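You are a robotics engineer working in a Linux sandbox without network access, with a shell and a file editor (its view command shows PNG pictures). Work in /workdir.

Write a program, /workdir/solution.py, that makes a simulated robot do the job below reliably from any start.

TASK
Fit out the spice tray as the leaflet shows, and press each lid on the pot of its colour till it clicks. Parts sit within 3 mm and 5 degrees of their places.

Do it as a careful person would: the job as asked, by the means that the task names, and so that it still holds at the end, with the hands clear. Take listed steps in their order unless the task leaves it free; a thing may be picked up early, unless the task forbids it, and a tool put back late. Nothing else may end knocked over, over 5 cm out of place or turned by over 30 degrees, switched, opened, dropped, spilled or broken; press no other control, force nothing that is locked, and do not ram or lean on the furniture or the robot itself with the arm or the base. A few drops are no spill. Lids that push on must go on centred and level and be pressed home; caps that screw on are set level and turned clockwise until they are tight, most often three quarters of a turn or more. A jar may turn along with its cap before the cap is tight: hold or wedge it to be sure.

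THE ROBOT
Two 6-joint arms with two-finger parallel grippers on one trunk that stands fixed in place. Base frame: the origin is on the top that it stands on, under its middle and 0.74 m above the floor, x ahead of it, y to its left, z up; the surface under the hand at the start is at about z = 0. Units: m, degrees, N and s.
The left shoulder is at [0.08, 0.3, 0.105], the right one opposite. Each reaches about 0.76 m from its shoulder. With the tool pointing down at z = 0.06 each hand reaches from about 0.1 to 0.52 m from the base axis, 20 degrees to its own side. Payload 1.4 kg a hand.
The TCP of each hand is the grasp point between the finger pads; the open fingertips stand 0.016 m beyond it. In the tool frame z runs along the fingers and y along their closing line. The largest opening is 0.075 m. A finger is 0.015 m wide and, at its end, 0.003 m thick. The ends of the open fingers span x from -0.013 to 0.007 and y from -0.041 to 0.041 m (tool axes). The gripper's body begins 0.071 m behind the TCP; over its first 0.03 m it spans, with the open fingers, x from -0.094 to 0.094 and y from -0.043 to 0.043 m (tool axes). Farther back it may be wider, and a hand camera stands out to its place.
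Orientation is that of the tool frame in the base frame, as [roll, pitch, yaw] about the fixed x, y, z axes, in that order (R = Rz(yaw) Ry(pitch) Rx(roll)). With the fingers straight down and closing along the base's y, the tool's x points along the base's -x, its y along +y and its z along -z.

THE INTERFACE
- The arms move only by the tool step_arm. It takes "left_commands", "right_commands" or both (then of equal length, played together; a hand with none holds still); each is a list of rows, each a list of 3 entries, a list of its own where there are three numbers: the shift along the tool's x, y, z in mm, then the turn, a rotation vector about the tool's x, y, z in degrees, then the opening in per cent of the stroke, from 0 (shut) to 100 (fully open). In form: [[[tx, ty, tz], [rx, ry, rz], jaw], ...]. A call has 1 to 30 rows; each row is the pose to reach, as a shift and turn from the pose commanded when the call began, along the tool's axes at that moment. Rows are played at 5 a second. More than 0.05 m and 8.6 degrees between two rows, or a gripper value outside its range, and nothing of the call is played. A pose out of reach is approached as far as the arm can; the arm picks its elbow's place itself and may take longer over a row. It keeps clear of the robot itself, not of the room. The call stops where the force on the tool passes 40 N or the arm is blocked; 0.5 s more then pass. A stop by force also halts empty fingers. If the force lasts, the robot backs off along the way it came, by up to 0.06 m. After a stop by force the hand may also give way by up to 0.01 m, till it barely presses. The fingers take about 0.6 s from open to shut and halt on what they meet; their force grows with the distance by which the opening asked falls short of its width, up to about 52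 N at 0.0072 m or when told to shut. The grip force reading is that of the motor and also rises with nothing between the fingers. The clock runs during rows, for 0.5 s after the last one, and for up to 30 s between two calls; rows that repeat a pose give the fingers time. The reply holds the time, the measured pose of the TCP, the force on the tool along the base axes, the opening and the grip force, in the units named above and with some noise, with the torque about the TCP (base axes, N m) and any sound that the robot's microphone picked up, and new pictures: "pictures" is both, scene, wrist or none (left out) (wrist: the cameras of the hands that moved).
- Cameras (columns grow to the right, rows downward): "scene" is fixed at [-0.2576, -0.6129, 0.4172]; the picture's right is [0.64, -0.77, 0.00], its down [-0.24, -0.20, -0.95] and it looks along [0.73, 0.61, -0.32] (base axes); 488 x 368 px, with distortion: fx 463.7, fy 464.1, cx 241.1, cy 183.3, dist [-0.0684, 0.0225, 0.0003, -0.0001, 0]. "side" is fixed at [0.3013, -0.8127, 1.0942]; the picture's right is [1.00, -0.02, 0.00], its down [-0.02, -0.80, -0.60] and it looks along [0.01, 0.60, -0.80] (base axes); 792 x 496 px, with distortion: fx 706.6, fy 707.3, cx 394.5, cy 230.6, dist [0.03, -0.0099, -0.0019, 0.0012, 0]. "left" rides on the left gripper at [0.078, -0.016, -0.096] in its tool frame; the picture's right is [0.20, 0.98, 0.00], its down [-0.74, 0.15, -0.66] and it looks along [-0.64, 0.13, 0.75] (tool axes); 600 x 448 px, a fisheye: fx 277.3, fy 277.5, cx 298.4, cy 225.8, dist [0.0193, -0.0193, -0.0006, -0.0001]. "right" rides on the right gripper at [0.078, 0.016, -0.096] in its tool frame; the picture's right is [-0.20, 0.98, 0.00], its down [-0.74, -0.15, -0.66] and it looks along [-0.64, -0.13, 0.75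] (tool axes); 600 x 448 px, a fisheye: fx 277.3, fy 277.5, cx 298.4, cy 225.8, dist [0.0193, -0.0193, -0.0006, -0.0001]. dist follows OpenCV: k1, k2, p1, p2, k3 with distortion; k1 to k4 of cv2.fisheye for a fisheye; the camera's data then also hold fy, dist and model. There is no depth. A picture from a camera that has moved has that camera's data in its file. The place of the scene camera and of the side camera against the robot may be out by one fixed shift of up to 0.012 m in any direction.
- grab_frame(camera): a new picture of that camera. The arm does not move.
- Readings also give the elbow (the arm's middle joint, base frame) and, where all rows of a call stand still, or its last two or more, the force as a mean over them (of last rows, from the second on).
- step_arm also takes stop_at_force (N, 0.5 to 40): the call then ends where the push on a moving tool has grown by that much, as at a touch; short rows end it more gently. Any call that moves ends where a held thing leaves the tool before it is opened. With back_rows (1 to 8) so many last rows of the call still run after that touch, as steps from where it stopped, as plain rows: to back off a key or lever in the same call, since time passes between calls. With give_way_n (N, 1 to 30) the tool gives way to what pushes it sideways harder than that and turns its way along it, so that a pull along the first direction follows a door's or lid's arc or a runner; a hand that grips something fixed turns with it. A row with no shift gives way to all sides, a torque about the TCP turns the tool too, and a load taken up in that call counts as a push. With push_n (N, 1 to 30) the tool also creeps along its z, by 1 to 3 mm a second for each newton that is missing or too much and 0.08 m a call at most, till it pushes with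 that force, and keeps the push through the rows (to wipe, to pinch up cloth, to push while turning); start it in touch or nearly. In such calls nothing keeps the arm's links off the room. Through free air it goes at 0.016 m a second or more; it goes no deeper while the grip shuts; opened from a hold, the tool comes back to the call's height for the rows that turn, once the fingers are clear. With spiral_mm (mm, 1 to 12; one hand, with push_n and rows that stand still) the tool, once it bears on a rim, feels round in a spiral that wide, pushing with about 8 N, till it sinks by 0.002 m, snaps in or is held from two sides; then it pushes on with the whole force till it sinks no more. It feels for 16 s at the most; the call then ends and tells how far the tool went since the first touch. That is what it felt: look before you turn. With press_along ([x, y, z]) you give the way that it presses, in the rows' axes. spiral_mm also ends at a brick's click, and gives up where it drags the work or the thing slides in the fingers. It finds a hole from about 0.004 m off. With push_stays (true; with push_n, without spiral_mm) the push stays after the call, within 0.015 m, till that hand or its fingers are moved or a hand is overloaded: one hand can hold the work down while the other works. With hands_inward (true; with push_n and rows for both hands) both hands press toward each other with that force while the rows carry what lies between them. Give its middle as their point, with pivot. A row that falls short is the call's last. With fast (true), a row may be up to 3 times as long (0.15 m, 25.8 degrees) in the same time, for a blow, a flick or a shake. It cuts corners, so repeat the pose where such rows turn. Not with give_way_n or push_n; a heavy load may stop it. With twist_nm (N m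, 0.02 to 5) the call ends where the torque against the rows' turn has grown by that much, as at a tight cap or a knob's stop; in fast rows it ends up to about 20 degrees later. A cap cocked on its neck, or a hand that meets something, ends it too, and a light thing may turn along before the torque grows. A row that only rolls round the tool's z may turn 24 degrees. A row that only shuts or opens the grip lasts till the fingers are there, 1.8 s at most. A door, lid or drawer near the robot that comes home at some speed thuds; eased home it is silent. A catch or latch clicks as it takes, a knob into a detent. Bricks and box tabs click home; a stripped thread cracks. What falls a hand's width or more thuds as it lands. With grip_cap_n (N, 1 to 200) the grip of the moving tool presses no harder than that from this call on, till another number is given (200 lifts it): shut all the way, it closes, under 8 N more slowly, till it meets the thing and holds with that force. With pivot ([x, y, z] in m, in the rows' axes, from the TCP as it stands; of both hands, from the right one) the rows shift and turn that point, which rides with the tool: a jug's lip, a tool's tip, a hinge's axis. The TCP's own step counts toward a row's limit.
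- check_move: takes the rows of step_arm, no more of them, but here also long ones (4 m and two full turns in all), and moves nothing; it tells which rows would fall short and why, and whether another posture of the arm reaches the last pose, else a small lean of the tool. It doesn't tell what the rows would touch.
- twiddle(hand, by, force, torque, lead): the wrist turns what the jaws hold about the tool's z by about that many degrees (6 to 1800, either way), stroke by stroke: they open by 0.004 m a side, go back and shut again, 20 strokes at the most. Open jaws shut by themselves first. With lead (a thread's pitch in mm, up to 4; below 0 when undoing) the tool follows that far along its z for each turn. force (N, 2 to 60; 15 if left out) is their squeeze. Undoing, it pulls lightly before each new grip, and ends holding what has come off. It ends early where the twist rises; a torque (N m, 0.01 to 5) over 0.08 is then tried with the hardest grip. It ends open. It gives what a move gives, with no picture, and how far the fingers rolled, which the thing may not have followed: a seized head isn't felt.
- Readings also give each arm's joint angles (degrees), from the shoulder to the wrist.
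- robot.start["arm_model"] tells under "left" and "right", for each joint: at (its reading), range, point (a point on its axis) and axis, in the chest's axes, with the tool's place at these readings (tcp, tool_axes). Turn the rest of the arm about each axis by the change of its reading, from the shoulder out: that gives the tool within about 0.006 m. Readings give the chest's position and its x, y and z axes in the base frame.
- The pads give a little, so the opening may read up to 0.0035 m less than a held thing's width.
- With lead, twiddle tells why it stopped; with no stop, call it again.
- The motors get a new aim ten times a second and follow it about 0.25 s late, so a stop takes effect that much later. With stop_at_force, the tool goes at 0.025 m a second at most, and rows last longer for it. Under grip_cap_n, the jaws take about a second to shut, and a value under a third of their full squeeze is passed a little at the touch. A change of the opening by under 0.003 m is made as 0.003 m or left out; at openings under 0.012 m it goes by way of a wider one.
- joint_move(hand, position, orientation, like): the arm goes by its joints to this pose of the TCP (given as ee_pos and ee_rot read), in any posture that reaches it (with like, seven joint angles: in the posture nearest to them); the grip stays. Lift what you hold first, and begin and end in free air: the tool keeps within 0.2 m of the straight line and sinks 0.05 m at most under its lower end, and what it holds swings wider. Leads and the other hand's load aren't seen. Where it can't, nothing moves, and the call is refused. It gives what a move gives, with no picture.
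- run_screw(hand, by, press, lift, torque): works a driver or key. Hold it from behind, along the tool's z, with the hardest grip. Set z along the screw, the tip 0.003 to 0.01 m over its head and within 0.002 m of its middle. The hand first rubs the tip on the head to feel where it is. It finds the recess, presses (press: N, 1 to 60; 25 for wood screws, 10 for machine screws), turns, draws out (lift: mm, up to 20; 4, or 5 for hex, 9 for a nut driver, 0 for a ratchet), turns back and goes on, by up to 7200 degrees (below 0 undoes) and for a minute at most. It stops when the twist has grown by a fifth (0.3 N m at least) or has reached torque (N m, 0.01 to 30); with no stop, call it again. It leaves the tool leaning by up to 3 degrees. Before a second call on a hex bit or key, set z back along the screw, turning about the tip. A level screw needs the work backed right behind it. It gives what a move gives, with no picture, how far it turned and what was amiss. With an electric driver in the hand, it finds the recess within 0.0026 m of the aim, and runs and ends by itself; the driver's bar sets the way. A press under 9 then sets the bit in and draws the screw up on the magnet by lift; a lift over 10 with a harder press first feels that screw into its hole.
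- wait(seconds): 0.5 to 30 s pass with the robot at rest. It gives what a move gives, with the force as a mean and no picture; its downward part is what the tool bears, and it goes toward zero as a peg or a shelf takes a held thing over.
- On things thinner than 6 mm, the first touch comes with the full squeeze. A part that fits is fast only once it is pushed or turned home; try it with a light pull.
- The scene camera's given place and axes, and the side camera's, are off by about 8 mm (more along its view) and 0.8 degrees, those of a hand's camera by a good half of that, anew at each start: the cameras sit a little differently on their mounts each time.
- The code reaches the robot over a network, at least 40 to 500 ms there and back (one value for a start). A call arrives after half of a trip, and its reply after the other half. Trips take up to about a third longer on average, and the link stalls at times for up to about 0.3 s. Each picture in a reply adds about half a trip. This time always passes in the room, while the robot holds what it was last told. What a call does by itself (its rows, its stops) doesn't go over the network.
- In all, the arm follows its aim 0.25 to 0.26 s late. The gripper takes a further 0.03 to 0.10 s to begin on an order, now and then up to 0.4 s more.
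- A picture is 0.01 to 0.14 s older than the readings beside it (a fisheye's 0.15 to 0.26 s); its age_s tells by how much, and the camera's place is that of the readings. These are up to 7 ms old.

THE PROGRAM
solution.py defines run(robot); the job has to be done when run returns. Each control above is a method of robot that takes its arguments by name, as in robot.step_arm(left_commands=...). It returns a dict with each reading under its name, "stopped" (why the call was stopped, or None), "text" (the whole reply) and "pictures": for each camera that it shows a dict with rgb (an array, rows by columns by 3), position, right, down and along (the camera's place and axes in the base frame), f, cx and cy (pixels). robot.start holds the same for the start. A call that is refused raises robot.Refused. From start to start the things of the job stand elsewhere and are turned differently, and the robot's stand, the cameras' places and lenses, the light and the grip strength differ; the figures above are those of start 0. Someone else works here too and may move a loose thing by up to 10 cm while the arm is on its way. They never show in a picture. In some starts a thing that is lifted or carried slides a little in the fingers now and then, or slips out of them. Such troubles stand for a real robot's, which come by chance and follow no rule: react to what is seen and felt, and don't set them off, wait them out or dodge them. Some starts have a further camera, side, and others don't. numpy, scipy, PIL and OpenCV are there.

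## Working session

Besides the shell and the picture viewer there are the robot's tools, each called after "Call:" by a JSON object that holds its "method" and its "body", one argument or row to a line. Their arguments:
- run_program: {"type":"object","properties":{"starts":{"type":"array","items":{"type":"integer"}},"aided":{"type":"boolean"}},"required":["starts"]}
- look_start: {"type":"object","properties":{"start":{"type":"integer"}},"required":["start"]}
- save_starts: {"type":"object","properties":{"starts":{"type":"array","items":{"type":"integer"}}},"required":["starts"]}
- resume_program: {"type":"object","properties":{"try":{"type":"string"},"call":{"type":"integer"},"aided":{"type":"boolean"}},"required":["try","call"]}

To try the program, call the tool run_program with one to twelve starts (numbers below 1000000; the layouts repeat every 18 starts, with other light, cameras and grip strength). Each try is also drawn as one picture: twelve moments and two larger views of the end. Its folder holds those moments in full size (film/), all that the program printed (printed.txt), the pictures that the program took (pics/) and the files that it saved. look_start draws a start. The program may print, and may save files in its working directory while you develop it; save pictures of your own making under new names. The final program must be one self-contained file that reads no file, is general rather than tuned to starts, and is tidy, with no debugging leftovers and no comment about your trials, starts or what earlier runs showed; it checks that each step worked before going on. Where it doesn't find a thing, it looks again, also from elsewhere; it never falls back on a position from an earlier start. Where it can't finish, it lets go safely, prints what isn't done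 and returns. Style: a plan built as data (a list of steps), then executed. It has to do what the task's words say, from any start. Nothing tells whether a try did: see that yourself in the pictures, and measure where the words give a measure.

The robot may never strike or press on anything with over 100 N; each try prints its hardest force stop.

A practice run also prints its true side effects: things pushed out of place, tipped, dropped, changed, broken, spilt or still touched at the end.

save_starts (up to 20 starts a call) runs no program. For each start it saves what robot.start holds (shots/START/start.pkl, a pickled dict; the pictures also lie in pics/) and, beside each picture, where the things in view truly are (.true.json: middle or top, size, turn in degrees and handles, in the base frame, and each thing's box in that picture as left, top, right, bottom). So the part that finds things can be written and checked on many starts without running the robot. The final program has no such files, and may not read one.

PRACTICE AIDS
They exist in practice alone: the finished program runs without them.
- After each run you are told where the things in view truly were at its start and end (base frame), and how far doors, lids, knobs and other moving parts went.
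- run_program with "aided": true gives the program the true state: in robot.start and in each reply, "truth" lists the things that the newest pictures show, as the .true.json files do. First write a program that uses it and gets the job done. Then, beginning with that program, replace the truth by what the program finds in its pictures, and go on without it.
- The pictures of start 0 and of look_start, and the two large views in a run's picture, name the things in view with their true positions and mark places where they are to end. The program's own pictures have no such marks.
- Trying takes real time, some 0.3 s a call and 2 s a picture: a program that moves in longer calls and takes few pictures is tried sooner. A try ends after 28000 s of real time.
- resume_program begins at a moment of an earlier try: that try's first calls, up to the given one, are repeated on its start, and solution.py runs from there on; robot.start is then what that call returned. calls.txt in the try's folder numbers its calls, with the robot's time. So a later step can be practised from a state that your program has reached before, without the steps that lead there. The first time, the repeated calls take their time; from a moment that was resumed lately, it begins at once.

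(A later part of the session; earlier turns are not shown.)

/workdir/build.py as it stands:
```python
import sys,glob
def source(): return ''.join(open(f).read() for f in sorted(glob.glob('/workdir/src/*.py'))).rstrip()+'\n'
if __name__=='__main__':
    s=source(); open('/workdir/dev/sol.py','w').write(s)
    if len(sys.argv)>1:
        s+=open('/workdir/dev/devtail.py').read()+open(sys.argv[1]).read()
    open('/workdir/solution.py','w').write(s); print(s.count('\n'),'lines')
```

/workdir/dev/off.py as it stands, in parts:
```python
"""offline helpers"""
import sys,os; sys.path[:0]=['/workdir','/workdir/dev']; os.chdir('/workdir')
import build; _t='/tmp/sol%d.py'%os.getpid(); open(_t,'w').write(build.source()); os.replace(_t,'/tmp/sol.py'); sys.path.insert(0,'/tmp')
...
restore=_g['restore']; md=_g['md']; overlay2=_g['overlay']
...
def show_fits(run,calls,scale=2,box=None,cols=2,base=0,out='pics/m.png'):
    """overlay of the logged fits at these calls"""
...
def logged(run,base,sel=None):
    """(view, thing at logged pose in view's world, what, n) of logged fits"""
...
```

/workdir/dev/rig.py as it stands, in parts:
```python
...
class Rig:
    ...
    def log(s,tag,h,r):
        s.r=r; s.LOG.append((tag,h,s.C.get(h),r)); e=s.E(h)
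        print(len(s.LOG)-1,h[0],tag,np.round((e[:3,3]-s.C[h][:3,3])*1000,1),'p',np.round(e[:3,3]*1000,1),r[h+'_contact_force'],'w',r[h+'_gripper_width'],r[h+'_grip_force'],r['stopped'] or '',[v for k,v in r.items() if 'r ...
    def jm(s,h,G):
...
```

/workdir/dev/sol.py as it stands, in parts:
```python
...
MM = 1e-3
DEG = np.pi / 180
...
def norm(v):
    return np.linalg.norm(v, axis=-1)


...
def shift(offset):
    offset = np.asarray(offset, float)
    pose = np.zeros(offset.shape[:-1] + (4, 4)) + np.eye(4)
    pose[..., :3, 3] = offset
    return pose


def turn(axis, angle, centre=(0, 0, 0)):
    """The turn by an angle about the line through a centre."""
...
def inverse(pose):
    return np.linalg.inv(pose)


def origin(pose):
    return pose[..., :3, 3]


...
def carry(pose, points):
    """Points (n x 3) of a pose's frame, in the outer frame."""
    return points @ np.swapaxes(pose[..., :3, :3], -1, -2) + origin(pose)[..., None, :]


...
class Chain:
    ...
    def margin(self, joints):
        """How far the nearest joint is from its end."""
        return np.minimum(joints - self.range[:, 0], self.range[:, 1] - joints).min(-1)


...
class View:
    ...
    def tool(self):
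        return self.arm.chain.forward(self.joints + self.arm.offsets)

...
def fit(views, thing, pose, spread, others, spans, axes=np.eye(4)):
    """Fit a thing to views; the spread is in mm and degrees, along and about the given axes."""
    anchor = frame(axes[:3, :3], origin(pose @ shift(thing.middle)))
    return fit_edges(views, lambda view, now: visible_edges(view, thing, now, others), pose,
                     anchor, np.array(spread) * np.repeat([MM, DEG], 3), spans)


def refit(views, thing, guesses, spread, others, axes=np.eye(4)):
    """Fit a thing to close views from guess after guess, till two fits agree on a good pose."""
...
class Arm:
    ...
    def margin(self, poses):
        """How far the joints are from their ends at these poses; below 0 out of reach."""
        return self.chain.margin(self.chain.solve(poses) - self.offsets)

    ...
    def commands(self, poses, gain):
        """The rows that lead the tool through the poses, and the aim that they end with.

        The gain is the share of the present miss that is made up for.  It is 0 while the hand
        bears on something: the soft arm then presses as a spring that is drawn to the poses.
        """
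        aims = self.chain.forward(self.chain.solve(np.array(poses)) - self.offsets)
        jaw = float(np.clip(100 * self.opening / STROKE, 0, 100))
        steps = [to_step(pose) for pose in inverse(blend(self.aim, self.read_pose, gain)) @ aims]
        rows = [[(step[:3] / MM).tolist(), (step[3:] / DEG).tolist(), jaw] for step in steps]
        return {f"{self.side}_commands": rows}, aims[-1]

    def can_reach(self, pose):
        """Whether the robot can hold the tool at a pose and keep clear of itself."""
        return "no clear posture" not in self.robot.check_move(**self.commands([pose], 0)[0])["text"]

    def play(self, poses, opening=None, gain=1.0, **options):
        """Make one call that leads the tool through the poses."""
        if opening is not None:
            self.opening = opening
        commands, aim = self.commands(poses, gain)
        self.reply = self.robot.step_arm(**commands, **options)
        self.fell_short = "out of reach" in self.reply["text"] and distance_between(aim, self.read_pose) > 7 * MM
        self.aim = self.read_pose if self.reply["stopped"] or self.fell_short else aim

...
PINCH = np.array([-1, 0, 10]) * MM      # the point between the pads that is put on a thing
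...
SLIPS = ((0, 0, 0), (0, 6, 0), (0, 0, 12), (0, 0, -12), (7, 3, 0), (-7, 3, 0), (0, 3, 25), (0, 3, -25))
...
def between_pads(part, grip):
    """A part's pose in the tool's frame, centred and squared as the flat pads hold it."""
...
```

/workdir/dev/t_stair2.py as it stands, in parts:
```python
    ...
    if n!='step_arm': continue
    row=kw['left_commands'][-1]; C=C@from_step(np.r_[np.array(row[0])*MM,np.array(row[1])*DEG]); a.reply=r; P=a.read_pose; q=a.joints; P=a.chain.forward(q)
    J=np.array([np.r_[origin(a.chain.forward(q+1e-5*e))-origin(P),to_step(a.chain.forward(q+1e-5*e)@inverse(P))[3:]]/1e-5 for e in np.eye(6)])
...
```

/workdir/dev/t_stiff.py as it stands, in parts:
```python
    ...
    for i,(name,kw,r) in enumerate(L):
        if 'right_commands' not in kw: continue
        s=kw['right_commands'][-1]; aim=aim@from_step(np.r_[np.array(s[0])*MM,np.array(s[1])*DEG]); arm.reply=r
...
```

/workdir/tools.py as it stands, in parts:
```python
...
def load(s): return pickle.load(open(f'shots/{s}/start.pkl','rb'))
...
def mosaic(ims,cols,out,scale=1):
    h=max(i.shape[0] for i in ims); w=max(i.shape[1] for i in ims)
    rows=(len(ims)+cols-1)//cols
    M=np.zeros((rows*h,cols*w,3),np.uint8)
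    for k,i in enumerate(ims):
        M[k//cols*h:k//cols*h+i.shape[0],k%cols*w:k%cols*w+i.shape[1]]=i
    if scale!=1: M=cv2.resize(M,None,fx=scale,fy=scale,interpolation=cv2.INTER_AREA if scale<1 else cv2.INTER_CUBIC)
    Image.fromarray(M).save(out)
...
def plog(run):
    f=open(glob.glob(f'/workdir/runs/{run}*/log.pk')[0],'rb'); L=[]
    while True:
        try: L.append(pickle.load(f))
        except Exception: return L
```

```bash
cd /workdir; cat > dev/calls.py <<'E'
import sys,re; sys.path.insert(0,'/workdir/dev')
from off import *
def show(run,calls,base=0):
    L=plog(run); bench,_=restore(run,'s*'); 
    for i in calls:
        n,kw,r=L[i-base]
        side='left' if 'left_commands' in kw else 'right' if 'right_commands' in kw else None
        if n!='step_arm': print(i,n,r['text'][:100].replace('\n',' ') if n=='check_move' else ''); continue
        arm=[a for a in bench.arms if a.side==side][0]; arm.reply=r; c=kw[side+'_commands']
        extra=[l for l in r['text'].split('\n') if not re.match(r'(clock|left_|right_|chest|.* joints allow)',l)]
        print(i,side[0],len(c),np.array(c[-1][0]).round(0),np.array(c[-1][1]).round(0),(origin(arm.pose)*1000).round(),'F',r[side+'_contact_force'],'w%.0f'%(arm.width*1000),'m%.0f'%(arm.margin(arm.pose)/DEG),' '.join(extra)[:200])
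a=sys.argv; show(a[1],range(int(a[2]),int(a[3])+1),int(a[4]) if len(a)>4 else 0)
E
python dev/calls.py 032_start85 128 135; echo; sed -n '/^\[2[0-9][0-9] /p' runs/032_start89/dev.txt | grep -v "measure\|load \|MISS\|checkpoint\|placed " | sed -n '/\[23[0-9]/,/\[290/p' | sed 's/np.float64//; s/ moved//' | cut -c1-120
```

```text
128 l 29 [-188.  340. -103.] [-44.  37. 166.] [263. 180.  96.] F [-0.8, 0.7, -0.6] w42 m28 
129 l 5 [-25.  -1.  26.] [0. 0. 1.] [264. 179.  62.] F [-0.8, -0.3, 0.9] w42 m27 
130 l 2 [-5. -2.  2.] [ 0. -1.  0.] [263. 178.  61.] F [0.0, 1.1, 2.1] w42 m27 
131 l 2 [-0.  0.  0.] [-0. -0. -0.] [263. 180.  60.] F [0.1, 0.2, 0.8] w48 m26 
132 l 3 [ -2.  -1. -35.] [ 0. -0.  0.] [239. 172.  80.] F [-0.3, 0.0, 0.4] w74 m32 
133 l 26 [ 31. -35. -37.] [  23.  -41. -173.] [221. 228. 117.] F [-0.7, 0.0, -0.6] w0 m34 left hand out of reach, approached as far as the arm can: row 17 (row 17: the arm would meet the robot's body; short by 0.003 m and 9.0 degrees)
134 l 2 [-0.  0.  0.] [ 0.  0. -0.] [221. 228. 117.] F [-0.3, 0.0, -0.3] w0 m34 
135 l 3 [-0.  0.  0.] [ 0.  0. -0.] [222. 228. 117.] F [-0.8, -0.3, -0.3] w0 m34 

[233 t484] press 2 [-2.7 -4.   5.5] False [-3.44 -1.   -4.4  -0.26 -0.17  0.19]
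[234 t486] tray tray r [ 1.9  1.3 -0.3 -0.   0.  -0.4] z 0.3 tilt 0.4 [0.81]
[245 t497] press 2 [ 0.1 -1.1  2.2] False [-0.72  1.63 -0.18 -0.12 -0.13  0.06]
[246 t498] tray tray r [ 4.3  6.3  0.8  0.4 -0.  -0.2] z 1.2 tilt 0.8 [0.71]
[256 t509] press 2 [-0.9 -1.7  2.6] False [-0.35  0.01  0.09  0.13 -0.31 -0.07]
[257 t510] tray tray r [ 2.7 13.2  0.  -0.2 -0.2 -0.1] z 1.2 tilt 0.7 [0.73]
[262 t519] press 2 [1.6 0.2 1.7] False [-0.08  0.92 -0.2   0.11 -0.08 -0.01]
[263 t520] tray tray r [4.2 3.7 0.7 0.2 0.6 0.8] z 1.9 tilt 0.7 [0.76]
[273 t530] press 2 [-1.4 -3.9  3.4] False [ 0.8   0.57 -0.68 -0.24  0.77  0.09]
[274 t532] tray tray r [ 2.9  4.2 -0.1  0.1 -0.1 -0.2] z 1.8 tilt 0.8 [0.7]
[286 t544] tray tray r [ 3.4  9.3  1.1 -0.6 -0.6 -0.2] z 2.9 tilt 0.5 [0.93]
[288 t0] plan black pot ('right', (1.4))
[289 t550] confirm black pot r [ 1.4  1.4  5.7 -1.1 -3.8 -0.6] z 12.1 tilt 34.6 [0.9  0.38]
[290 t552] confirm black pot r [-2.6  0.8  0.3 -0.9  3.1 -0.3] z 11.7 tilt 31.4 [0.87 0.5 ]
```

```bash
cd /workdir; sed -n '/^\[2[0-9][0-9] /p' runs/032_start89/dev.txt | grep -v "checkpoint" | sed -n '/\[22[0-9]/,/\[287/p' | sed 's/np.float64//; s/ moved//' | cut -c1-120; python dev/calls.py 032_start89 228 247; cat > /tmp/a.py <<'E'
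import sys; sys.path.insert(0,'/workdir/dev')
from off import *
show_fits('032_start89',[234,246,257,263,274,286],scale=1,cols=3)
E
python /tmp/a.py
```

```text
[221 t0] plan red pot ('right', (2.8))
[222 t465] confirm red pot r [ 0.1  1.7  3.  -0.1 -0.3 -0. ] z 15.4 tilt 0.6 [0.71 0.65]
[223 t466] confirm red pot r [-0.1 -0.1  0.  -0.1 -0.1  0. ] z 15.4 tilt 0.5 [0.7  0.66]
[225 t469] grasp miss [-1.22  0.02  0.1   0.08  0.09  0.14] width 0.0426 51.1
[226 t470] load red pot r [ 0.2 -0.2 -0.8 -0.   0.1  0. ] z 44.9 tilt 1.2 [0.64]
[226 t470] put 1.1160036392260606
[227 t474] tray tray r [-0.1  0.7 -1.1  0.8 -0.5  0.3] z 0.3 tilt 0.4 [0.82]
[227 t474] load red pot r [-0.   0.2  0.   0.  -0.  -0. ] z 49.3 tilt 0.7 [0.56]
[227 t474] measure [-0.66 -3.38 40.62 -0.35  1.   -0.46] F [ 0.   0.2 -0.1]
[228 t476] tray tray r [-0.4  0.8  0.5  0.   0.1  0.1] z 0.7 tilt 0.4 [0.83]
[228 t476] load red pot r [-0. -0.  0. -0. -0. -0.] z 34.8 tilt 0.3 [0.53]
[228 t476] measure [-2.08 -1.49 25.73 -0.17  0.66 -0.29] F [ 0.4  0.8 -0.8]
[229 t478] tray tray r [-0.2 -0.1 -0.1 -0.  -0.1 -0.1] z 0.6 tilt 0.4 [0.85]
[229 t478] load red pot r [ 2.2 -0.  -4.   0.  18.  -0. ] z 26.9 tilt 17.3 [0.59]
[229 t478] measure [-9.63  0.7  17.93  0.02 17.64  0.07] F [ 1.1  0.4 -0.5]
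[233 t484] press 2 [-2.7 -4.   5.5] False [-3.44 -1.   -4.4  -0.26 -0.17  0.19]
[234 t486] tray tray r [ 1.9  1.3 -0.3 -0.   0.  -0.4] z 0.3 tilt 0.4 [0.81]
[234 t486] placed red pot r [-2.8 -6.2 -0.1  0.  -0.   0. ] z 8.6 tilt 0.4 [0.44]
[234 t486] MISS red pot [ 7.77 -5.17  0.  ] [-2.4 -2.   6.2]
[245 t497] press 2 [ 0.1 -1.1  2.2] False [-0.72  1.63 -0.18 -0.12 -0.13  0.06]
[246 t498] tray tray r [ 4.3  6.3  0.8  0.4 -0.  -0.2] z 1.2 tilt 0.8 [0.71]
[246 t498] placed red pot r [ 0.  -4.4 -0.1  0.  -0.   0. ] z 9.8 tilt 0.8 [0.6]
[246 t498] MISS red pot [ 9.53 -5.45  0.  ] [ 0.1 -0.7  1.5]
[256 t509] press 2 [-0.9 -1.7  2.6] False [-0.35  0.01  0.09  0.13 -0.31 -0.07]
[257 t510] tray tray r [ 2.7 13.2  0.  -0.2 -0.2 -0.1] z 1.2 tilt 0.7 [0.73]
[257 t510] placed red pot r [-1.4  2.2  0.1 -0.   0.   0. ] z 9.9 tilt 0.6 [0.78]
[257 t510] MISS red pot [10.65 -3.44  0.  ] [-0.7 -1.4  2.2]
[262 t519] press 2 [1.6 0.2 1.7] False [-0.08  0.92 -0.2   0.11 -0.08 -0.01]
[263 t520] tray tray r [4.2 3.7 0.7 0.2 0.6 0.8] z 1.9 tilt 0.7 [0.76]
[263 t520] placed red pot r [-0.6 -1.2 -0.1  0.  -0.  -0. ] z 10.3 tilt 0.7 [0.6]
[263 t520] MISS red pot [ 5.14 -4.52  0.  ] [ 0.4 -1.3  1.1]
[273 t530] press 2 [-1.4 -3.9  3.4] False [ 0.8   0.57 -0.68 -0.24  0.77  0.09]
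[274 t532] tray tray r [ 2.9  4.2 -0.1  0.1 -0.1 -0.2] z 1.8 tilt 0.8 [0.7]
[274 t532] placed red pot r [ 1.8 -0.5 -0.   0.   0.   0. ] z 10.4 tilt 0.8 [0.52]
[274 t532] MISS red pot [ 5.62 -2.71  0.  ] [-2.3 -2.8  3.6]
[286 t544] tray tray r [ 3.4  9.3  1.1 -0.6 -0.6 -0.2] z 2.9 tilt 0.5 [0.93]
[286 t544] placed red pot r [ 3.1  1.4  0.  -0.   0.  -0. ] z 11.3 tilt 0.5 [0.7]
[286 t544] MISS red pot [-1.48  2.99  0.  ] [-0.3  1.  -0.5]
[288 t0] plan black pot ('right', (1.4))
[289 t550] confirm black pot r [ 1.4  1.4  5.7 -1.1 -3.8 -0.6] z 12.1 tilt 34.6 [0.9  0.38]
[290 t552] confirm black pot r [-2.6  0.8  0.3 -0.9  3.1 -0.3] z 11.7 tilt 31.4 [0.87 0.5 ]
[294 t557] grasp miss [-0.45  0.   -0.51  0.04  0.06 -0.22] width 0.0426 50.9
[295 t558] load black pot r [ 0.7  0.1  0.3  0.  -0.2  0. ] z 46.3 tilt 31.4 [0.78]
[295 t558] put 1.284603439036952
[296 t563] tray tray r [ 0.2 -2.8 -2.8  0.3  0.4  1. ] z 0.1 tilt 0.4 [0.91]
[296 t563] load black pot r [ 0.1 -0.1  0.2 -0.   1.3 -0. ] z 51.8 tilt 1.5 [0.8]
[296 t563] measure [ 3.02 -3.7  44.07 -0.21  1.51 -1.06] F [-0.4 -1.2  0. ]
[297 t565] tray tray r [ 0.5 -0.5  0.3  0.1 -0.  -0.1] z 0.4 tilt 0.5 [0.82]
[297 t565] load black pot r [ 0. -0. -0. -0.  0. -0.] z 35.3 tilt 0.6 [0.81]
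[297 t565] measure [ 1.38 -0.13 27.41  0.9   0.56  0.19] F [0.4 1.3 0.3]
[298 t567] tray tray r [-0.1  0.5  0.3 -0.  -0.1 -0. ] z 0.6 tilt 0.5 [0.91]
[298 t567] load black pot r [ 0. -0. -0. -0.  0.  0.] z 20.9 tilt 0.8 [0.82]
[298 t567] measure [ 1.23 -0.59 12.77 -0.16 -0.29  0.17] F [-0.3  1.1 -0.1]
228 r 3 [5. 3. 8.] [-1. -1. -0.] [386. 103.  80.] F [0.4, 0.8, -0.8] w43 m42 
229 r 4 [ 6.  1. 13.] [-0. -1. -0.] [386. 105.  69.] F [1.1, 0.4, -0.5] w43 m45 
230 r 9 [11. -1. 11.] [ -0. -18.   0.] [381. 100.  57.] F [0.0, -1.4, 2.8] w43 m74 
231 r 1 [ 0. -1.  3.] [-0. -1.  0.] [383. 101.  57.] F [-1.7, -2.3, 2.3] w43 m74 
232 r 1 [ 1. -0.  2.] [-0. -0. -0.] [383. 101.  57.] F [-1.7, -2.8, 3.3] w43 m74 
233 r 4 [20.  1.  4.] [-0.  3.  0.] [385. 101.  56.] F [-2.7, -4.0, 5.5] w43 m74 
234 r 3 [ 0. -0. -0.] [0. 0. 0.] [384. 102.  56.] F [-2.4, -2.0, 6.2] w43 m74 
235 r 3 [-21.  -1.  -7.] [-0. -3. -0.] [385. 102.  57.] F [-0.9, -2.6, 4.1] w43 m73 
236 r 3 [-27.  -1.  -5.] [ 0. -5. -1.] [389. 105.  62.] F [-0.6, -1.4, -1.1] w43 m74 
237 r 2 [0. 1. 6.] [0. 2. 0.] [392. 112.  63.] F [-0.7, -1.6, -0.6] w43 m74 
238 r 1 [4. 0. 0.] [-0.  1.  0.] [392. 112.  63.] F [-2.0, -3.7, -0.6] w43 m74 
239 r 1 [4. 0. 0.] [-0.  1.  0.] [392. 112.  63.] F [-2.2, -1.9, -0.3] w43 m74 
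240 r 1 [4. 0. 0.] [-0.  0.  0.] [393. 112.  62.] F [0.4, 0.1, 0.4] w43 m74 
241 r 1 [4. 1. 0.] [-0.  0.  0.] [393. 111.  60.] F [-0.8, -0.5, -1.4] w43 m74 
242 r 1 [ 2.  1. -1.] [0. 1. 0.] [391. 112.  59.] F [-0.5, 0.1, -0.1] w43 m74 
243 r 1 [ 2. -0. -1.] [0. 0. 0.] [390. 111.  58.] F [1.3, 0.9, -0.8] w43 m74 
244 r 1 [ 1. -1. -0.] [0. 0. 0.] [389. 111.  57.] F [-0.9, -3.0, -0.2] w43 m74 
245 r 4 [20.  1.  4.] [-0.  3.  0.] [388. 110.  56.] F [0.1, -1.1, 2.2] w43 m75 
246 r 3 [ 0. -0. -0.] [0. 0. 0.] [388. 110.  56.] F [0.1, -0.7, 1.5] w43 m75 
247 r 3 [-19.   1.  -4.] [ 0. -3. -0.] [388. 111.  57.] F [-0.7, -0.5, 0.0] w43 m75 
```

View /workdir/pics/m.png

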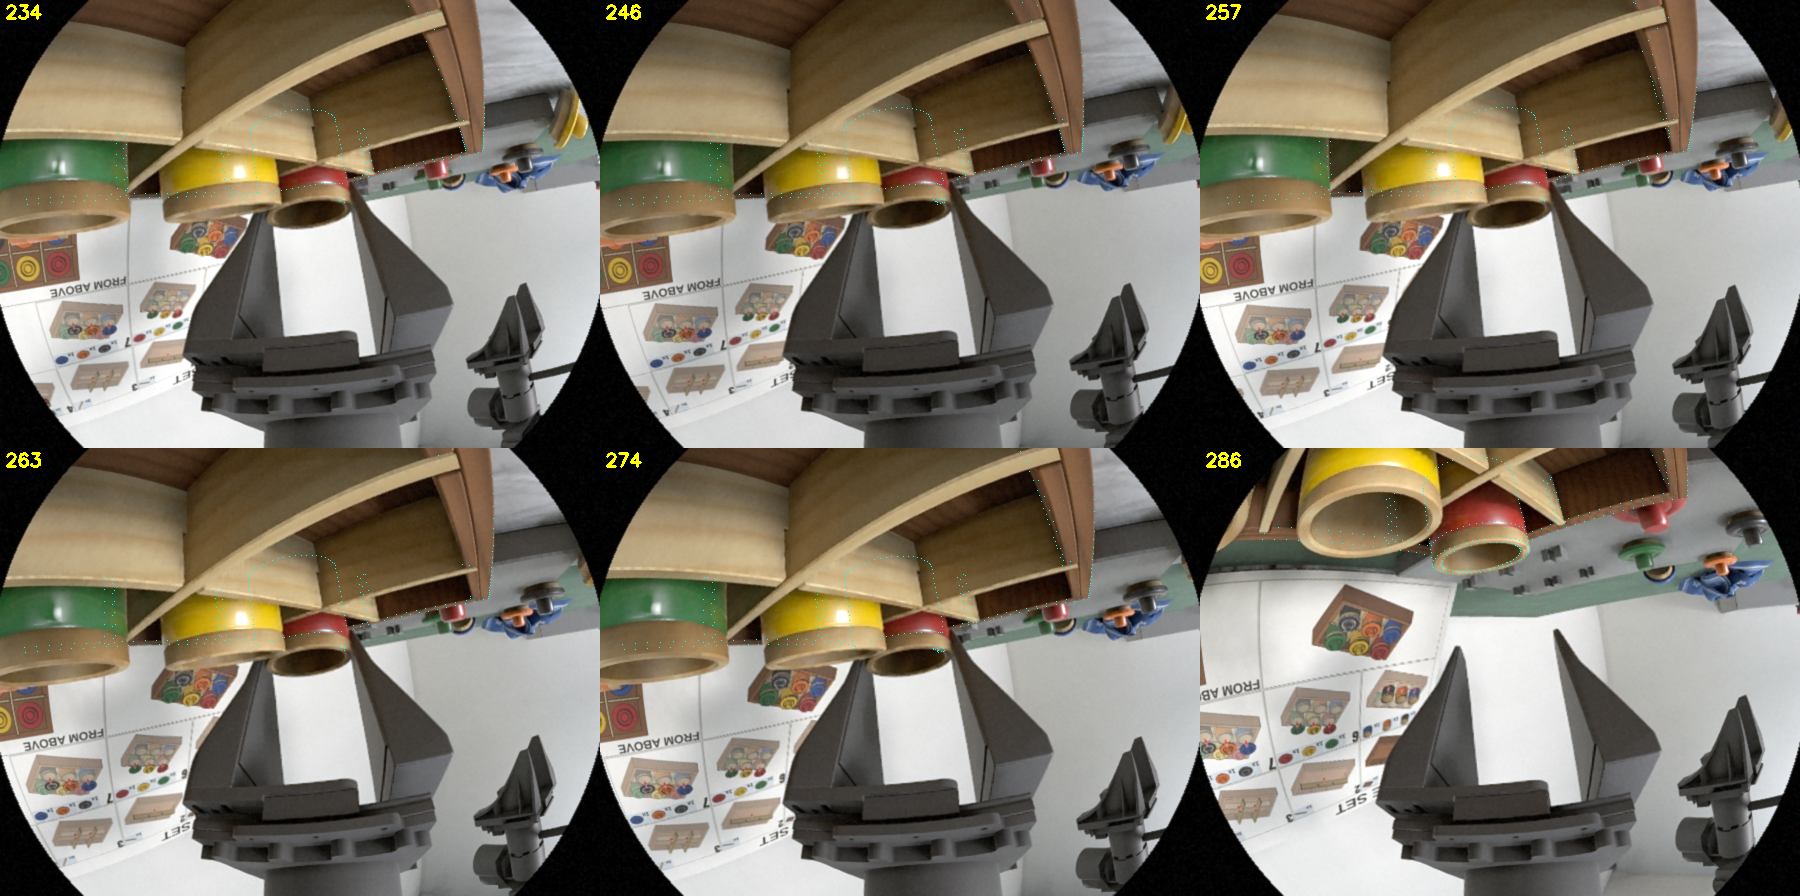

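```bash
cd /workdir; f(){ grep -B$3 -A$4 "SETBACK" runs/032_start$1/dev.txt | grep -v "$2" | sed 's/np.float64//; s/ moved//' | cut -c1-125; }; echo == 77; f 77 "checkpoint\|MISS" 6 2; echo == 87; f 87 "checkpoint" 3 8; echo == 74; f 74 checkpoint 4 8
```

```text
== 77
[167 t343] confirm red pot r [-2.5 -0.5 -0.3 -0.5 -0.5  0. ] z 16.8 tilt 0.2 [0.74 0.68]
[168 t344] confirm red pot r [ 1.2  0.5 -0.1  0.1 -0.1 -0. ] z 16.7 tilt 0.1 [0.67 0.6 ]
[170 t348] grasp miss [ 0.42  0.   -0.19  0.01  0.35  0.03] width 0.0426 60.4
[171 t350] load red pot r [-1.4 -0.1 -0.   0.  -0.8 -0. ] z 48.3 tilt 0.0 [0.63]
[171 t350] put 1.1399846014354904
[172 t354] tray tray r [-3.1 -9.4 -3.6 -0.3 -0.   1.3] z -0.8 tilt 0.1 [0.12]
[172 t354] SETBACK the tray is not where it was
[177 t363] load red pot r [ 0.   0.1 -0.  -0.  -0.   0. ] z 80.1 tilt 0.6 [0.58]
[181 t378] tray tray l [-2.   0.6 -3.2 -0.2  0.2  0.1] z -0.3 tilt 0.2 [0.82]
[181 t378] put 0.8332884231387696
[183 t387] tray tray r [ 4.1  1.6  5.4  0.3 -0.2 -0.1] z 5.1 tilt 0.3 [0.91]
[183 t387] load red pot r [ 0.8 -0.  -0.5 -0.  -0.8  0. ] z 51.7 tilt 1.9 [0.68]
[183 t387] measure [-4.86 -1.91 38.32 -1.41 -1.18  0.45] F [-0.5 -1.1 -1. ]
[184 t390] tray tray r [ -7.1 -10.6  -5.9  -0.3   0.2  -0.8] z -0.8 tilt 0.2 [0.29]
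[184 t390] SETBACK the tray is not where it was
[189 t399] load red pot r [ 0.2  0.  -0.  -0.  -2.9  0. ] z 45.6 tilt 1.6 [0.62]
[193 t413] tray tray l [-4.1 -1.4 -5.7 -0.2  0.2  0.2] z -0.6 tilt 0.1 [0.82]
[193 t413] put inf
[193 t413] aside 0.14084961098160823 [160.   0.   0.] 8.537736462515939e-07
[195 t423] load red pot r [-0.8 -0.2  0.7  0.   0.8 -0. ] z 38.6 tilt 2.0 [0.7]
[199 t428] SETBACK the red pot is not held as it has to be
[206 t442] find red pot [159.  -2.  21.] tilt 1 [0.73]
[209 t0] plan red pot ('left', (0.1))
== 87
[126 t0] detour green pot ('left', (10.9), 0.044, 0.06)
[127 t347] confirm green pot l [ 1.6 -6.3 -0.3 -0.5  0.3 -0.4] z 23.7 tilt 89.5 [0.7  0.46]
[128 t350] confirm green pot l [-0.2  3.2  2.6 -1.6 -5.   2.1] z 26.7 tilt 90.5 [0.62 0.42]
[129 t353] SETBACK the hand does not get to the green pot
[133 t360] plan green pot None
[136 t0] detour green pot ('right', (16.9), 0.044, 0.06)
[137 t371] confirm green pot r [-1.5  4.1 -6.  -0.8  0.5 -2.1] z 20.3 tilt 89.6 [0.75 0.46]
[138 t373] confirm green pot r [-0.4 -0.4  0.7 -0.4  0.2 -0.2] z 20.9 tilt 89.2 [0.73 0.33]
[141 t379] grasp miss [ 0.22 -0.01 -1.38 -0.05 -0.02  0.02] width 0.0427 56.6
[142 t380] load green pot r [ 3.6  0.1  8.6  0.  25.9  0. ] z 34.4 tilt 63.8 [0.48]
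[142 t380] aside 2.0712826008924834 [201.66 -57.19   4.49] 12.000000000000016
[143 t386] load green pot r [ 0.  -0.1  0.  -0.   0.  -0. ] z 40.8 tilt 12.4 [0.41]
== 74
[140 t352] confirm yellow pot r [-0.  -0.4 -0.5  0.3  0.  -0. ] z 23.1 tilt 90.0 [0.69 0.61]
[142 t357] grasp miss [ 0.32 -0.04 -0.3  -0.24  0.08  0.09] width 0.0426 53.8
[143 t358] load yellow pot r [-0.2 -0.1 -0.9 -0.   0.  -0. ] z 54.4 tilt 90.4 [0.92]
[143 t358] aside 25.79177651498727 [170.5   56.81  21.58] 89.99999999999999
[144 t360] SETBACK the right arm was stopped: stopped in row 5 (right hand): the held thing left the tool; the commanded pose
[153 t378] find yellow pot [ 404. -433.   22.] tilt 1 [0.61]
[155 t0] plan yellow pot ('right', (0.3))
[156 t384] confirm yellow pot r [-0.2 -0.   0.5 -0.   0.1 -0. ] z 1.3 tilt 1.2 [0.72 0.54]
[157 t386] confirm yellow pot r [-0.3 -0.8 -0.9 -0.2  0.3 -0.1] z 0.4 tilt 1.5 [0.68 0.49]
[159 t390] grasp miss [-0.85 -0.   -0.81  0.   -0.07 -0.13] width 0.0426 54.2
[160 t392] load yellow pot r [ 0.  0.  0. -0.  0.  0.] z 29.6 tilt 1.7 [0.61]
[160 t392] put 0.44885744457934407
[161 t398] tray tray r [-0.8 -0.3  2.1 -0.2 -0.2  0.1] z 2.7 tilt 0.2 [0.88]
```

```bash
cd /workdir; python dev/calls.py 032_start87 127 129;  python dev/calls.py 032_start77 172 172; python dev/calls.py 032_start74 144 146; cat > /tmp/a.py <<'E'
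import sys; sys.path.insert(0,'/workdir/dev')
from off import *
import off
ims=[]
off.mosaic=lambda a,c,o: ims.extend(a)
show_fits('032_start77',[172,183,184],scale=1)
show_fits('032_start87',[128,142,143],scale=1)
mosaic(ims,3,'pics/m.png')
E
python /tmp/a.py
```

```text
127 l 24 [ 358. -403.   27.] [  7.  -8. 142.] [ 143. -120.   67.] F [0.2, 0.9, -0.5] w60 m16 
128 l 3 [-5.  7. 22.] [-0. -1. -0.] [ 153. -129.   51.] F [-0.3, 0.4, -0.1] w60 m20 
129 l 3 [ 4. -2. 16.] [ 1.  2. -1.] [ 155. -127.   42.] F [-0.1, -3.3, 1.6] w60 m20 left hand out of reach, approached as far as the arm can: row 2 (row 2: the arm would meet the robot's body; short by 0.006 m and 1.0 degrees)
172 r 15 [-122.  274.   18.] [ -6.  -2. -21.] [347. 129.  97.] F [1.6, 2.4, -0.2] w43 m-1 
144 r 26 [ 475. -124. -235.] [ 70.   4. 165.] [ 413. -398.  117.] F [1.6, -1.6, 1.1] w0 m34 stopped in row 5 (right hand): the held thing left the tool; the commanded pose is now the measured one
145 l 2 [-1. -0. -3.] [ 0. -0. -0.] [258. 393. 206.] F [-0.9, 0.1, -1.1] w16 m15 
146 l 3 [-0. -0.  0.] [ 0.  0. -0.] [258. 393. 206.] F [0.2, 0.6, -1.0] w16 m15 
```

View /workdir/pics/m.png

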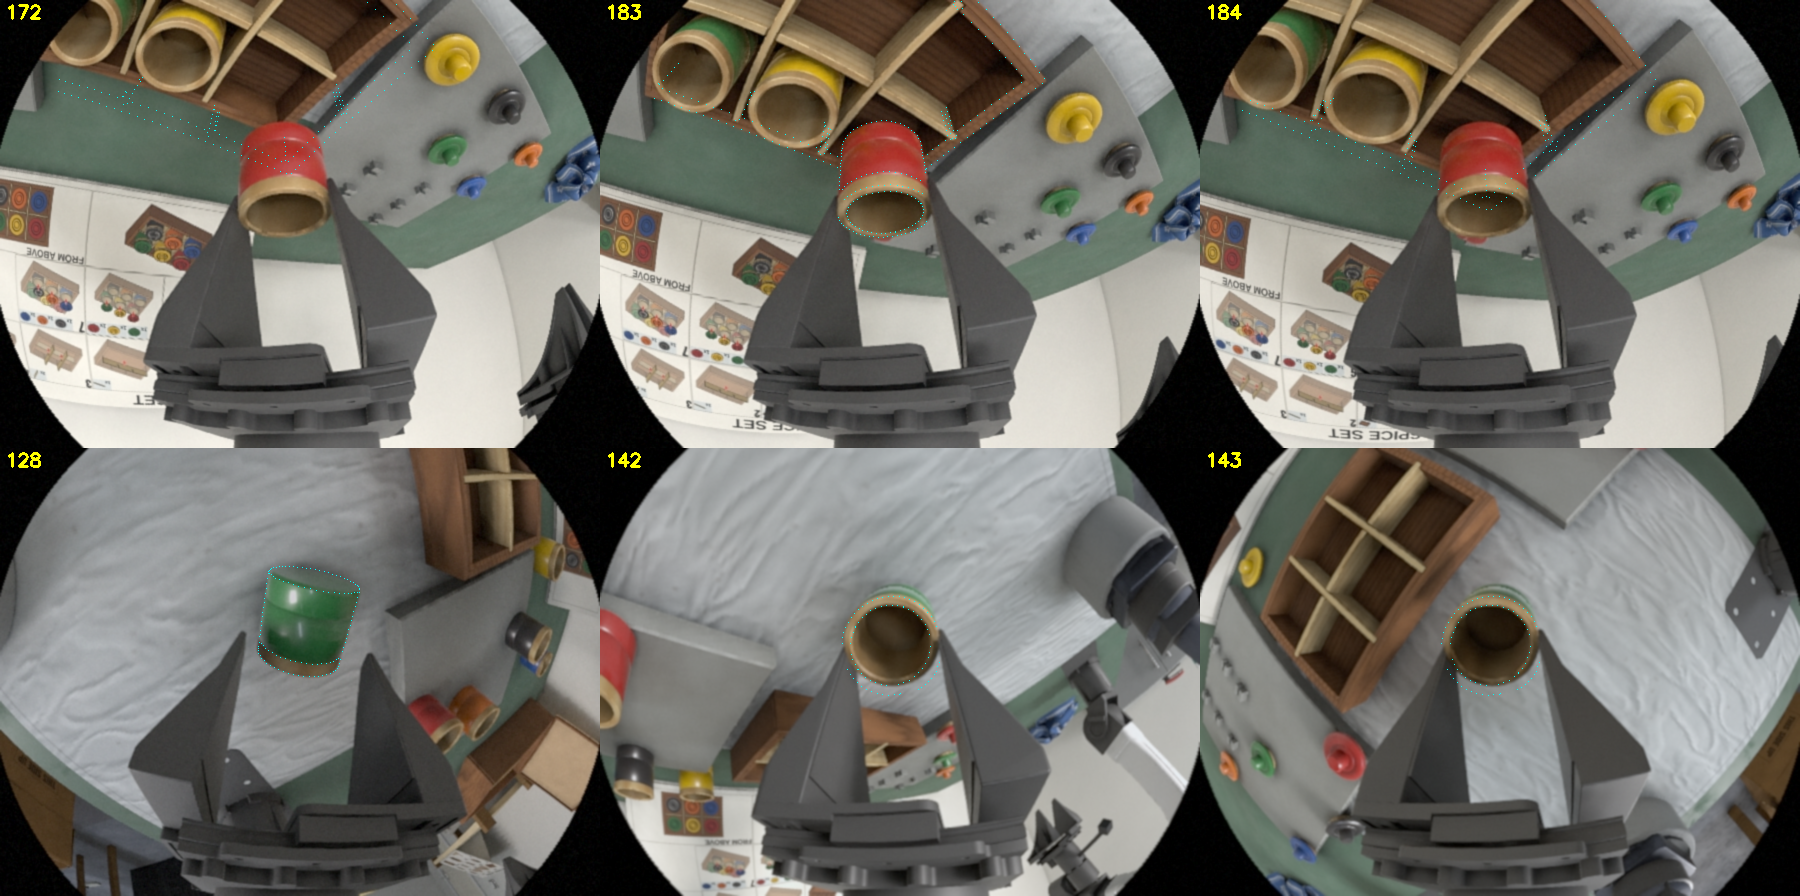

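```bash
cd /workdir; cat > /tmp/a.py <<'E'
import sys,re; sys.path.insert(0,'/workdir/dev')
from off import *
L=plog('032_start77'); bench,_=restore('032_start77','s7'); arm=bench.arms[1]
print(arm.chain.range.T/DEG, arm.offsets/DEG)
for i in (171,172,173,174,175,176,177,183,184,185,186,187,188,189):
    n,kw,r=L[i]; arm.reply=r; c=kw.get('right_commands')
    print(i,c and (len(c),np.round(c[-1][0]),np.round(c[-1][1])),r['right_joint angles'],(arm.joints/DEG).round(1),(origin(arm.read_pose)*1000).round(),(origin(arm.pose)*1000).round(),r['right_contact_force'],[p['age_s'] for p in r['pictures'].values()])
E
python /tmp/a.py | sed 's/array//g'
```

```text
[[-148.    -88.     23.75  -88.      2.   -118.  ]
 [ 173.    118.    175.     88.    178.    118.  ]] [ 1.7  -0.43 -0.25 -2.84 -3.54 -0.79]
171 (4, ([-10.,  -2., -33.]), ([-0.,  0., -0.])) [23.0, 0.6, 0.0, 111.7, 51.6, 94.0, 2.1] [ 22.9   0.6 111.6  51.6  94.    2.1] [ 337. -194.   89.] [ 342. -171.   93.] [-0.1, 0.2, 0.0] [0.21]
172 (15, ([-122.,  274.,   18.]), ([ -6.,  -2., -21.])) [55.0, 59.2, 0.0, 22.7, 82.6, 97.8, 11.9] [54.9 58.9 23.2 82.4 97.7 11.9] [360. 104.  91.] [347. 129.  97.] [1.6, 2.4, -0.2] [0.206]
173 None [54.9, 59.1, 0.0, 24.0, 82.1, 97.8, 11.9] [54.9 59.2 23.8 82.2 97.8 11.9] [360. 104.  87.] [346. 128.  92.] [0.5, 1.5, 0.0] []
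174 None [54.9, 59.1, 0.0, 24.0, 82.1, 97.8, 11.9] [54.9 59.2 23.8 82.2 97.8 11.9] [360. 104.  87.] [346. 128.  92.] [-0.1, 0.2, 1.0] [0.179]
175 (2, ([-0., -2., -1.]), ([ 0.,  0., -0.])) [54.9, 60.8, 0.0, 20.4, 84.5, 98.0, 11.7] [54.9 60.6 20.7 84.4 98.  11.8] [360. 101.  88.] [347. 126.  93.] [-0.4, 1.2, -0.4] []
176 (2, ([ 0., -0., -0.]), ([-0.,  0., -0.])) [54.9, 60.7, 0.0, 20.4, 84.2, 98.0, 11.7] [54.9 60.8 20.3 84.3 98.  11.7] [360. 102.  88.] [347. 127.  93.] [0.9, 1.3, 0.8] []
177 (3, ([  6.,  -3., -33.]), ([ 0., -0., -0.])) [55.2, 57.2, 0.0, 19.6, 87.9, 98.0, 12.0] [55.1 57.6 18.8 88.3 98.  11.9] [351.  93. 120.] [338. 117. 125.] [0.1, 0.5, 0.5] [0.228]
183 (22, ([153., 507.,  38.]), ([-19.,  -6., -68.])) [55.4, 55.6, 0.0, 29.9, 78.5, 98.7, 11.5] [55.4 55.4 30.3 78.3 98.7 11.5] [358. 104.  91.] [345. 128.  96.] [-0.5, -1.1, -1.0] [0.221]
184 (3, ([-3.,  2.,  9.]), ([-1.,  1.,  1.])) [54.9, 65.1, 0.0, 16.8, 85.9, 97.3, 11.9] [54.8 64.4 18.2 85.2 97.3 11.9] [359. 103.  66.] [346. 128.  71.] [-0.2, 1.2, -0.7] [0.21]
185 None [54.9, 63.9, 0.0, 18.1, 84.5, 97.3, 11.9] [54.9 64.4 17.  85.1 97.3 11.9] [361. 107.  72.] [347. 132.  77.] [0.5, 0.2, -0.9] []
186 None [54.9, 63.9, 0.0, 18.0, 84.5, 97.3, 11.9] [54.9 63.5 18.7 84.2 97.3 11.9] [361. 107.  72.] [347. 132.  77.] [-0.1, 0.5, -0.5] [0.175]
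187 (3, ([10., -0., 15.]), ([ 1.,  3., -0.])) [54.8, 64.3, 0.0, 17.4, 84.2, 97.1, 12.0] [54.8 64.6 16.6 84.6 97.  11.9] [362. 109.  71.] [349. 134.  77.] [-1.4, -1.6, -0.7] []
188 (2, ([ 0., -0., -0.]), ([-0.,  0., -0.])) [54.8, 64.3, 0.0, 16.9, 85.7, 97.1, 12.0] [54.8 63.6 18.3 85.  97.1 12. ] [359. 104.  73.] [346. 129.  78.] [-0.5, -1.0, 0.2] []
189 (4, ([  7.,  -4., -33.]), ([ 0., -0., -0.])) [54.8, 62.3, 0.0, 17.5, 89.8, 97.1, 11.9] [54.8 61.8 18.5 89.2 97.1 11.9] [349.  90.  86.] [337. 114.  91.] [1.2, 1.1, -1.0] [0.226]
```

```bash
cd /workdir; cat > dev/t_slip.py <<'E'
from off import *
rnd=np.random.default_rng(0); out=[]
for s in sys.argv[1].split(','):
    k=0
    for v,th,what,n in logged('032_start'+s,0,lambda f:f[1]=='load' and 'div' not in f[2]):
        k+=1
        if k%3!=1 or th.pose[2,3]<(0.03 if th.kind=='pot' else 0.02): continue
        true=v.tool@between_pads(th,inverse(v.tool)@th.pose)
        for kind in ('none','slip'):
            x,z,p=(0,0,0) if kind=='none' else (rnd.normal(0,3),abs(rnd.normal(0,3)),rnd.normal(0,10))
            pose=v.tool@inverse(shift([x*MM,0,z*MM])@turn(Y,p*DEG,PINCH))@inverse(v.tool)@true
            sup=fit([v],th,pose,[.01]*6,[],(2,))[1]
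            g=[v.tool@shift([a*MM,0,b*MM])@turn(Y,c*DEG,PINCH)@inverse(v.tool)@pose for a,b,c in SLIPS]
            m,b=refit([v],th,g,(3,.15,3,.1,5,.1),[],v.tool)
            d=lambda a,b: norm(carry(a,th.corners)-carry(b,th.corners)).max()*1000
            out.append((kind=='slip',th.kind=='lid',sup,b,d(m,pose),d(m,true),d(pose,true)))
pickle.dump(np.array(out),open('/tmp/slip%s.pk'%sys.argv[1][:2],'wb'))
E
(python dev/t_slip.py 85,87,89 & python dev/t_slip.py 74,76,77; wait); python - <<'E'
import pickle,numpy as np
np.set_printoptions(precision=2,suppress=True,linewidth=160)
A=np.r_[pickle.load(open('/tmp/slip85.pk','rb')),pickle.load(open('/tmp/slip74.pk','rb'))]
print(len(A))
N=A[A[:,0]==0]; print('no slip, refit differs >3mm:',len(N)); B=N[N[:,4]>3]; print(B[np.argsort(-(B[:,3]-B[:,2]))][:14,1:5])
for a,sl in ((.08,1e9),(.05,150),(.05,100),(.05,60),(.03,100)):
    acc=A[:,3]>A[:,2]+a+A[:,4]/sl; err=np.where(acc,A[:,5],A[:,6]); sup=np.where(acc,A[:,3],A[:,2])
    for k in (0,1):
        m=A[:,0]==k; print(a,sl,'slip' if k else 'none','err>3:',(err[m]>3).sum(),'>6:',(err[m]>6).sum(),'of which unnoticed',((err>6)&(sup>.3))[m].sum(),'/',m.sum(),end=' | ')
    print()
E
```

```text
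282
no slip, refit differs >3mm: 141
[[ 1.    0.62  0.7   3.23]
 [ 0.    0.41  0.48  9.22]
 [ 1.    0.52  0.55 11.67]
 [ 0.    0.63  0.64  4.48]
 [ 1.    0.69  0.68  3.19]]
0.08 1000000000.0 none err>3: 1 >6: 0 of which unnoticed 0 / 141 | 0.08 1000000000.0 slip err>3: 7 >6: 1 of which unnoticed 1 / 141 | 
0.05 150 none err>3: 1 >6: 0 of which unnoticed 0 / 141 | 0.05 150 slip err>3: 7 >6: 1 of which unnoticed 1 / 141 | 
0.05 100 none err>3: 1 >6: 0 of which unnoticed 0 / 141 | 0.05 100 slip err>3: 7 >6: 1 of which unnoticed 1 / 141 | 
0.05 60 none err>3: 0 >6: 0 of which unnoticed 0 / 141 | 0.05 60 slip err>3: 8 >6: 0 of which unnoticed 0 / 141 | 
0.03 100 none err>3: 1 >6: 0 of which unnoticed 0 / 141 | 0.03 100 slip err>3: 7 >6: 1 of which unnoticed 1 / 141 | 
```

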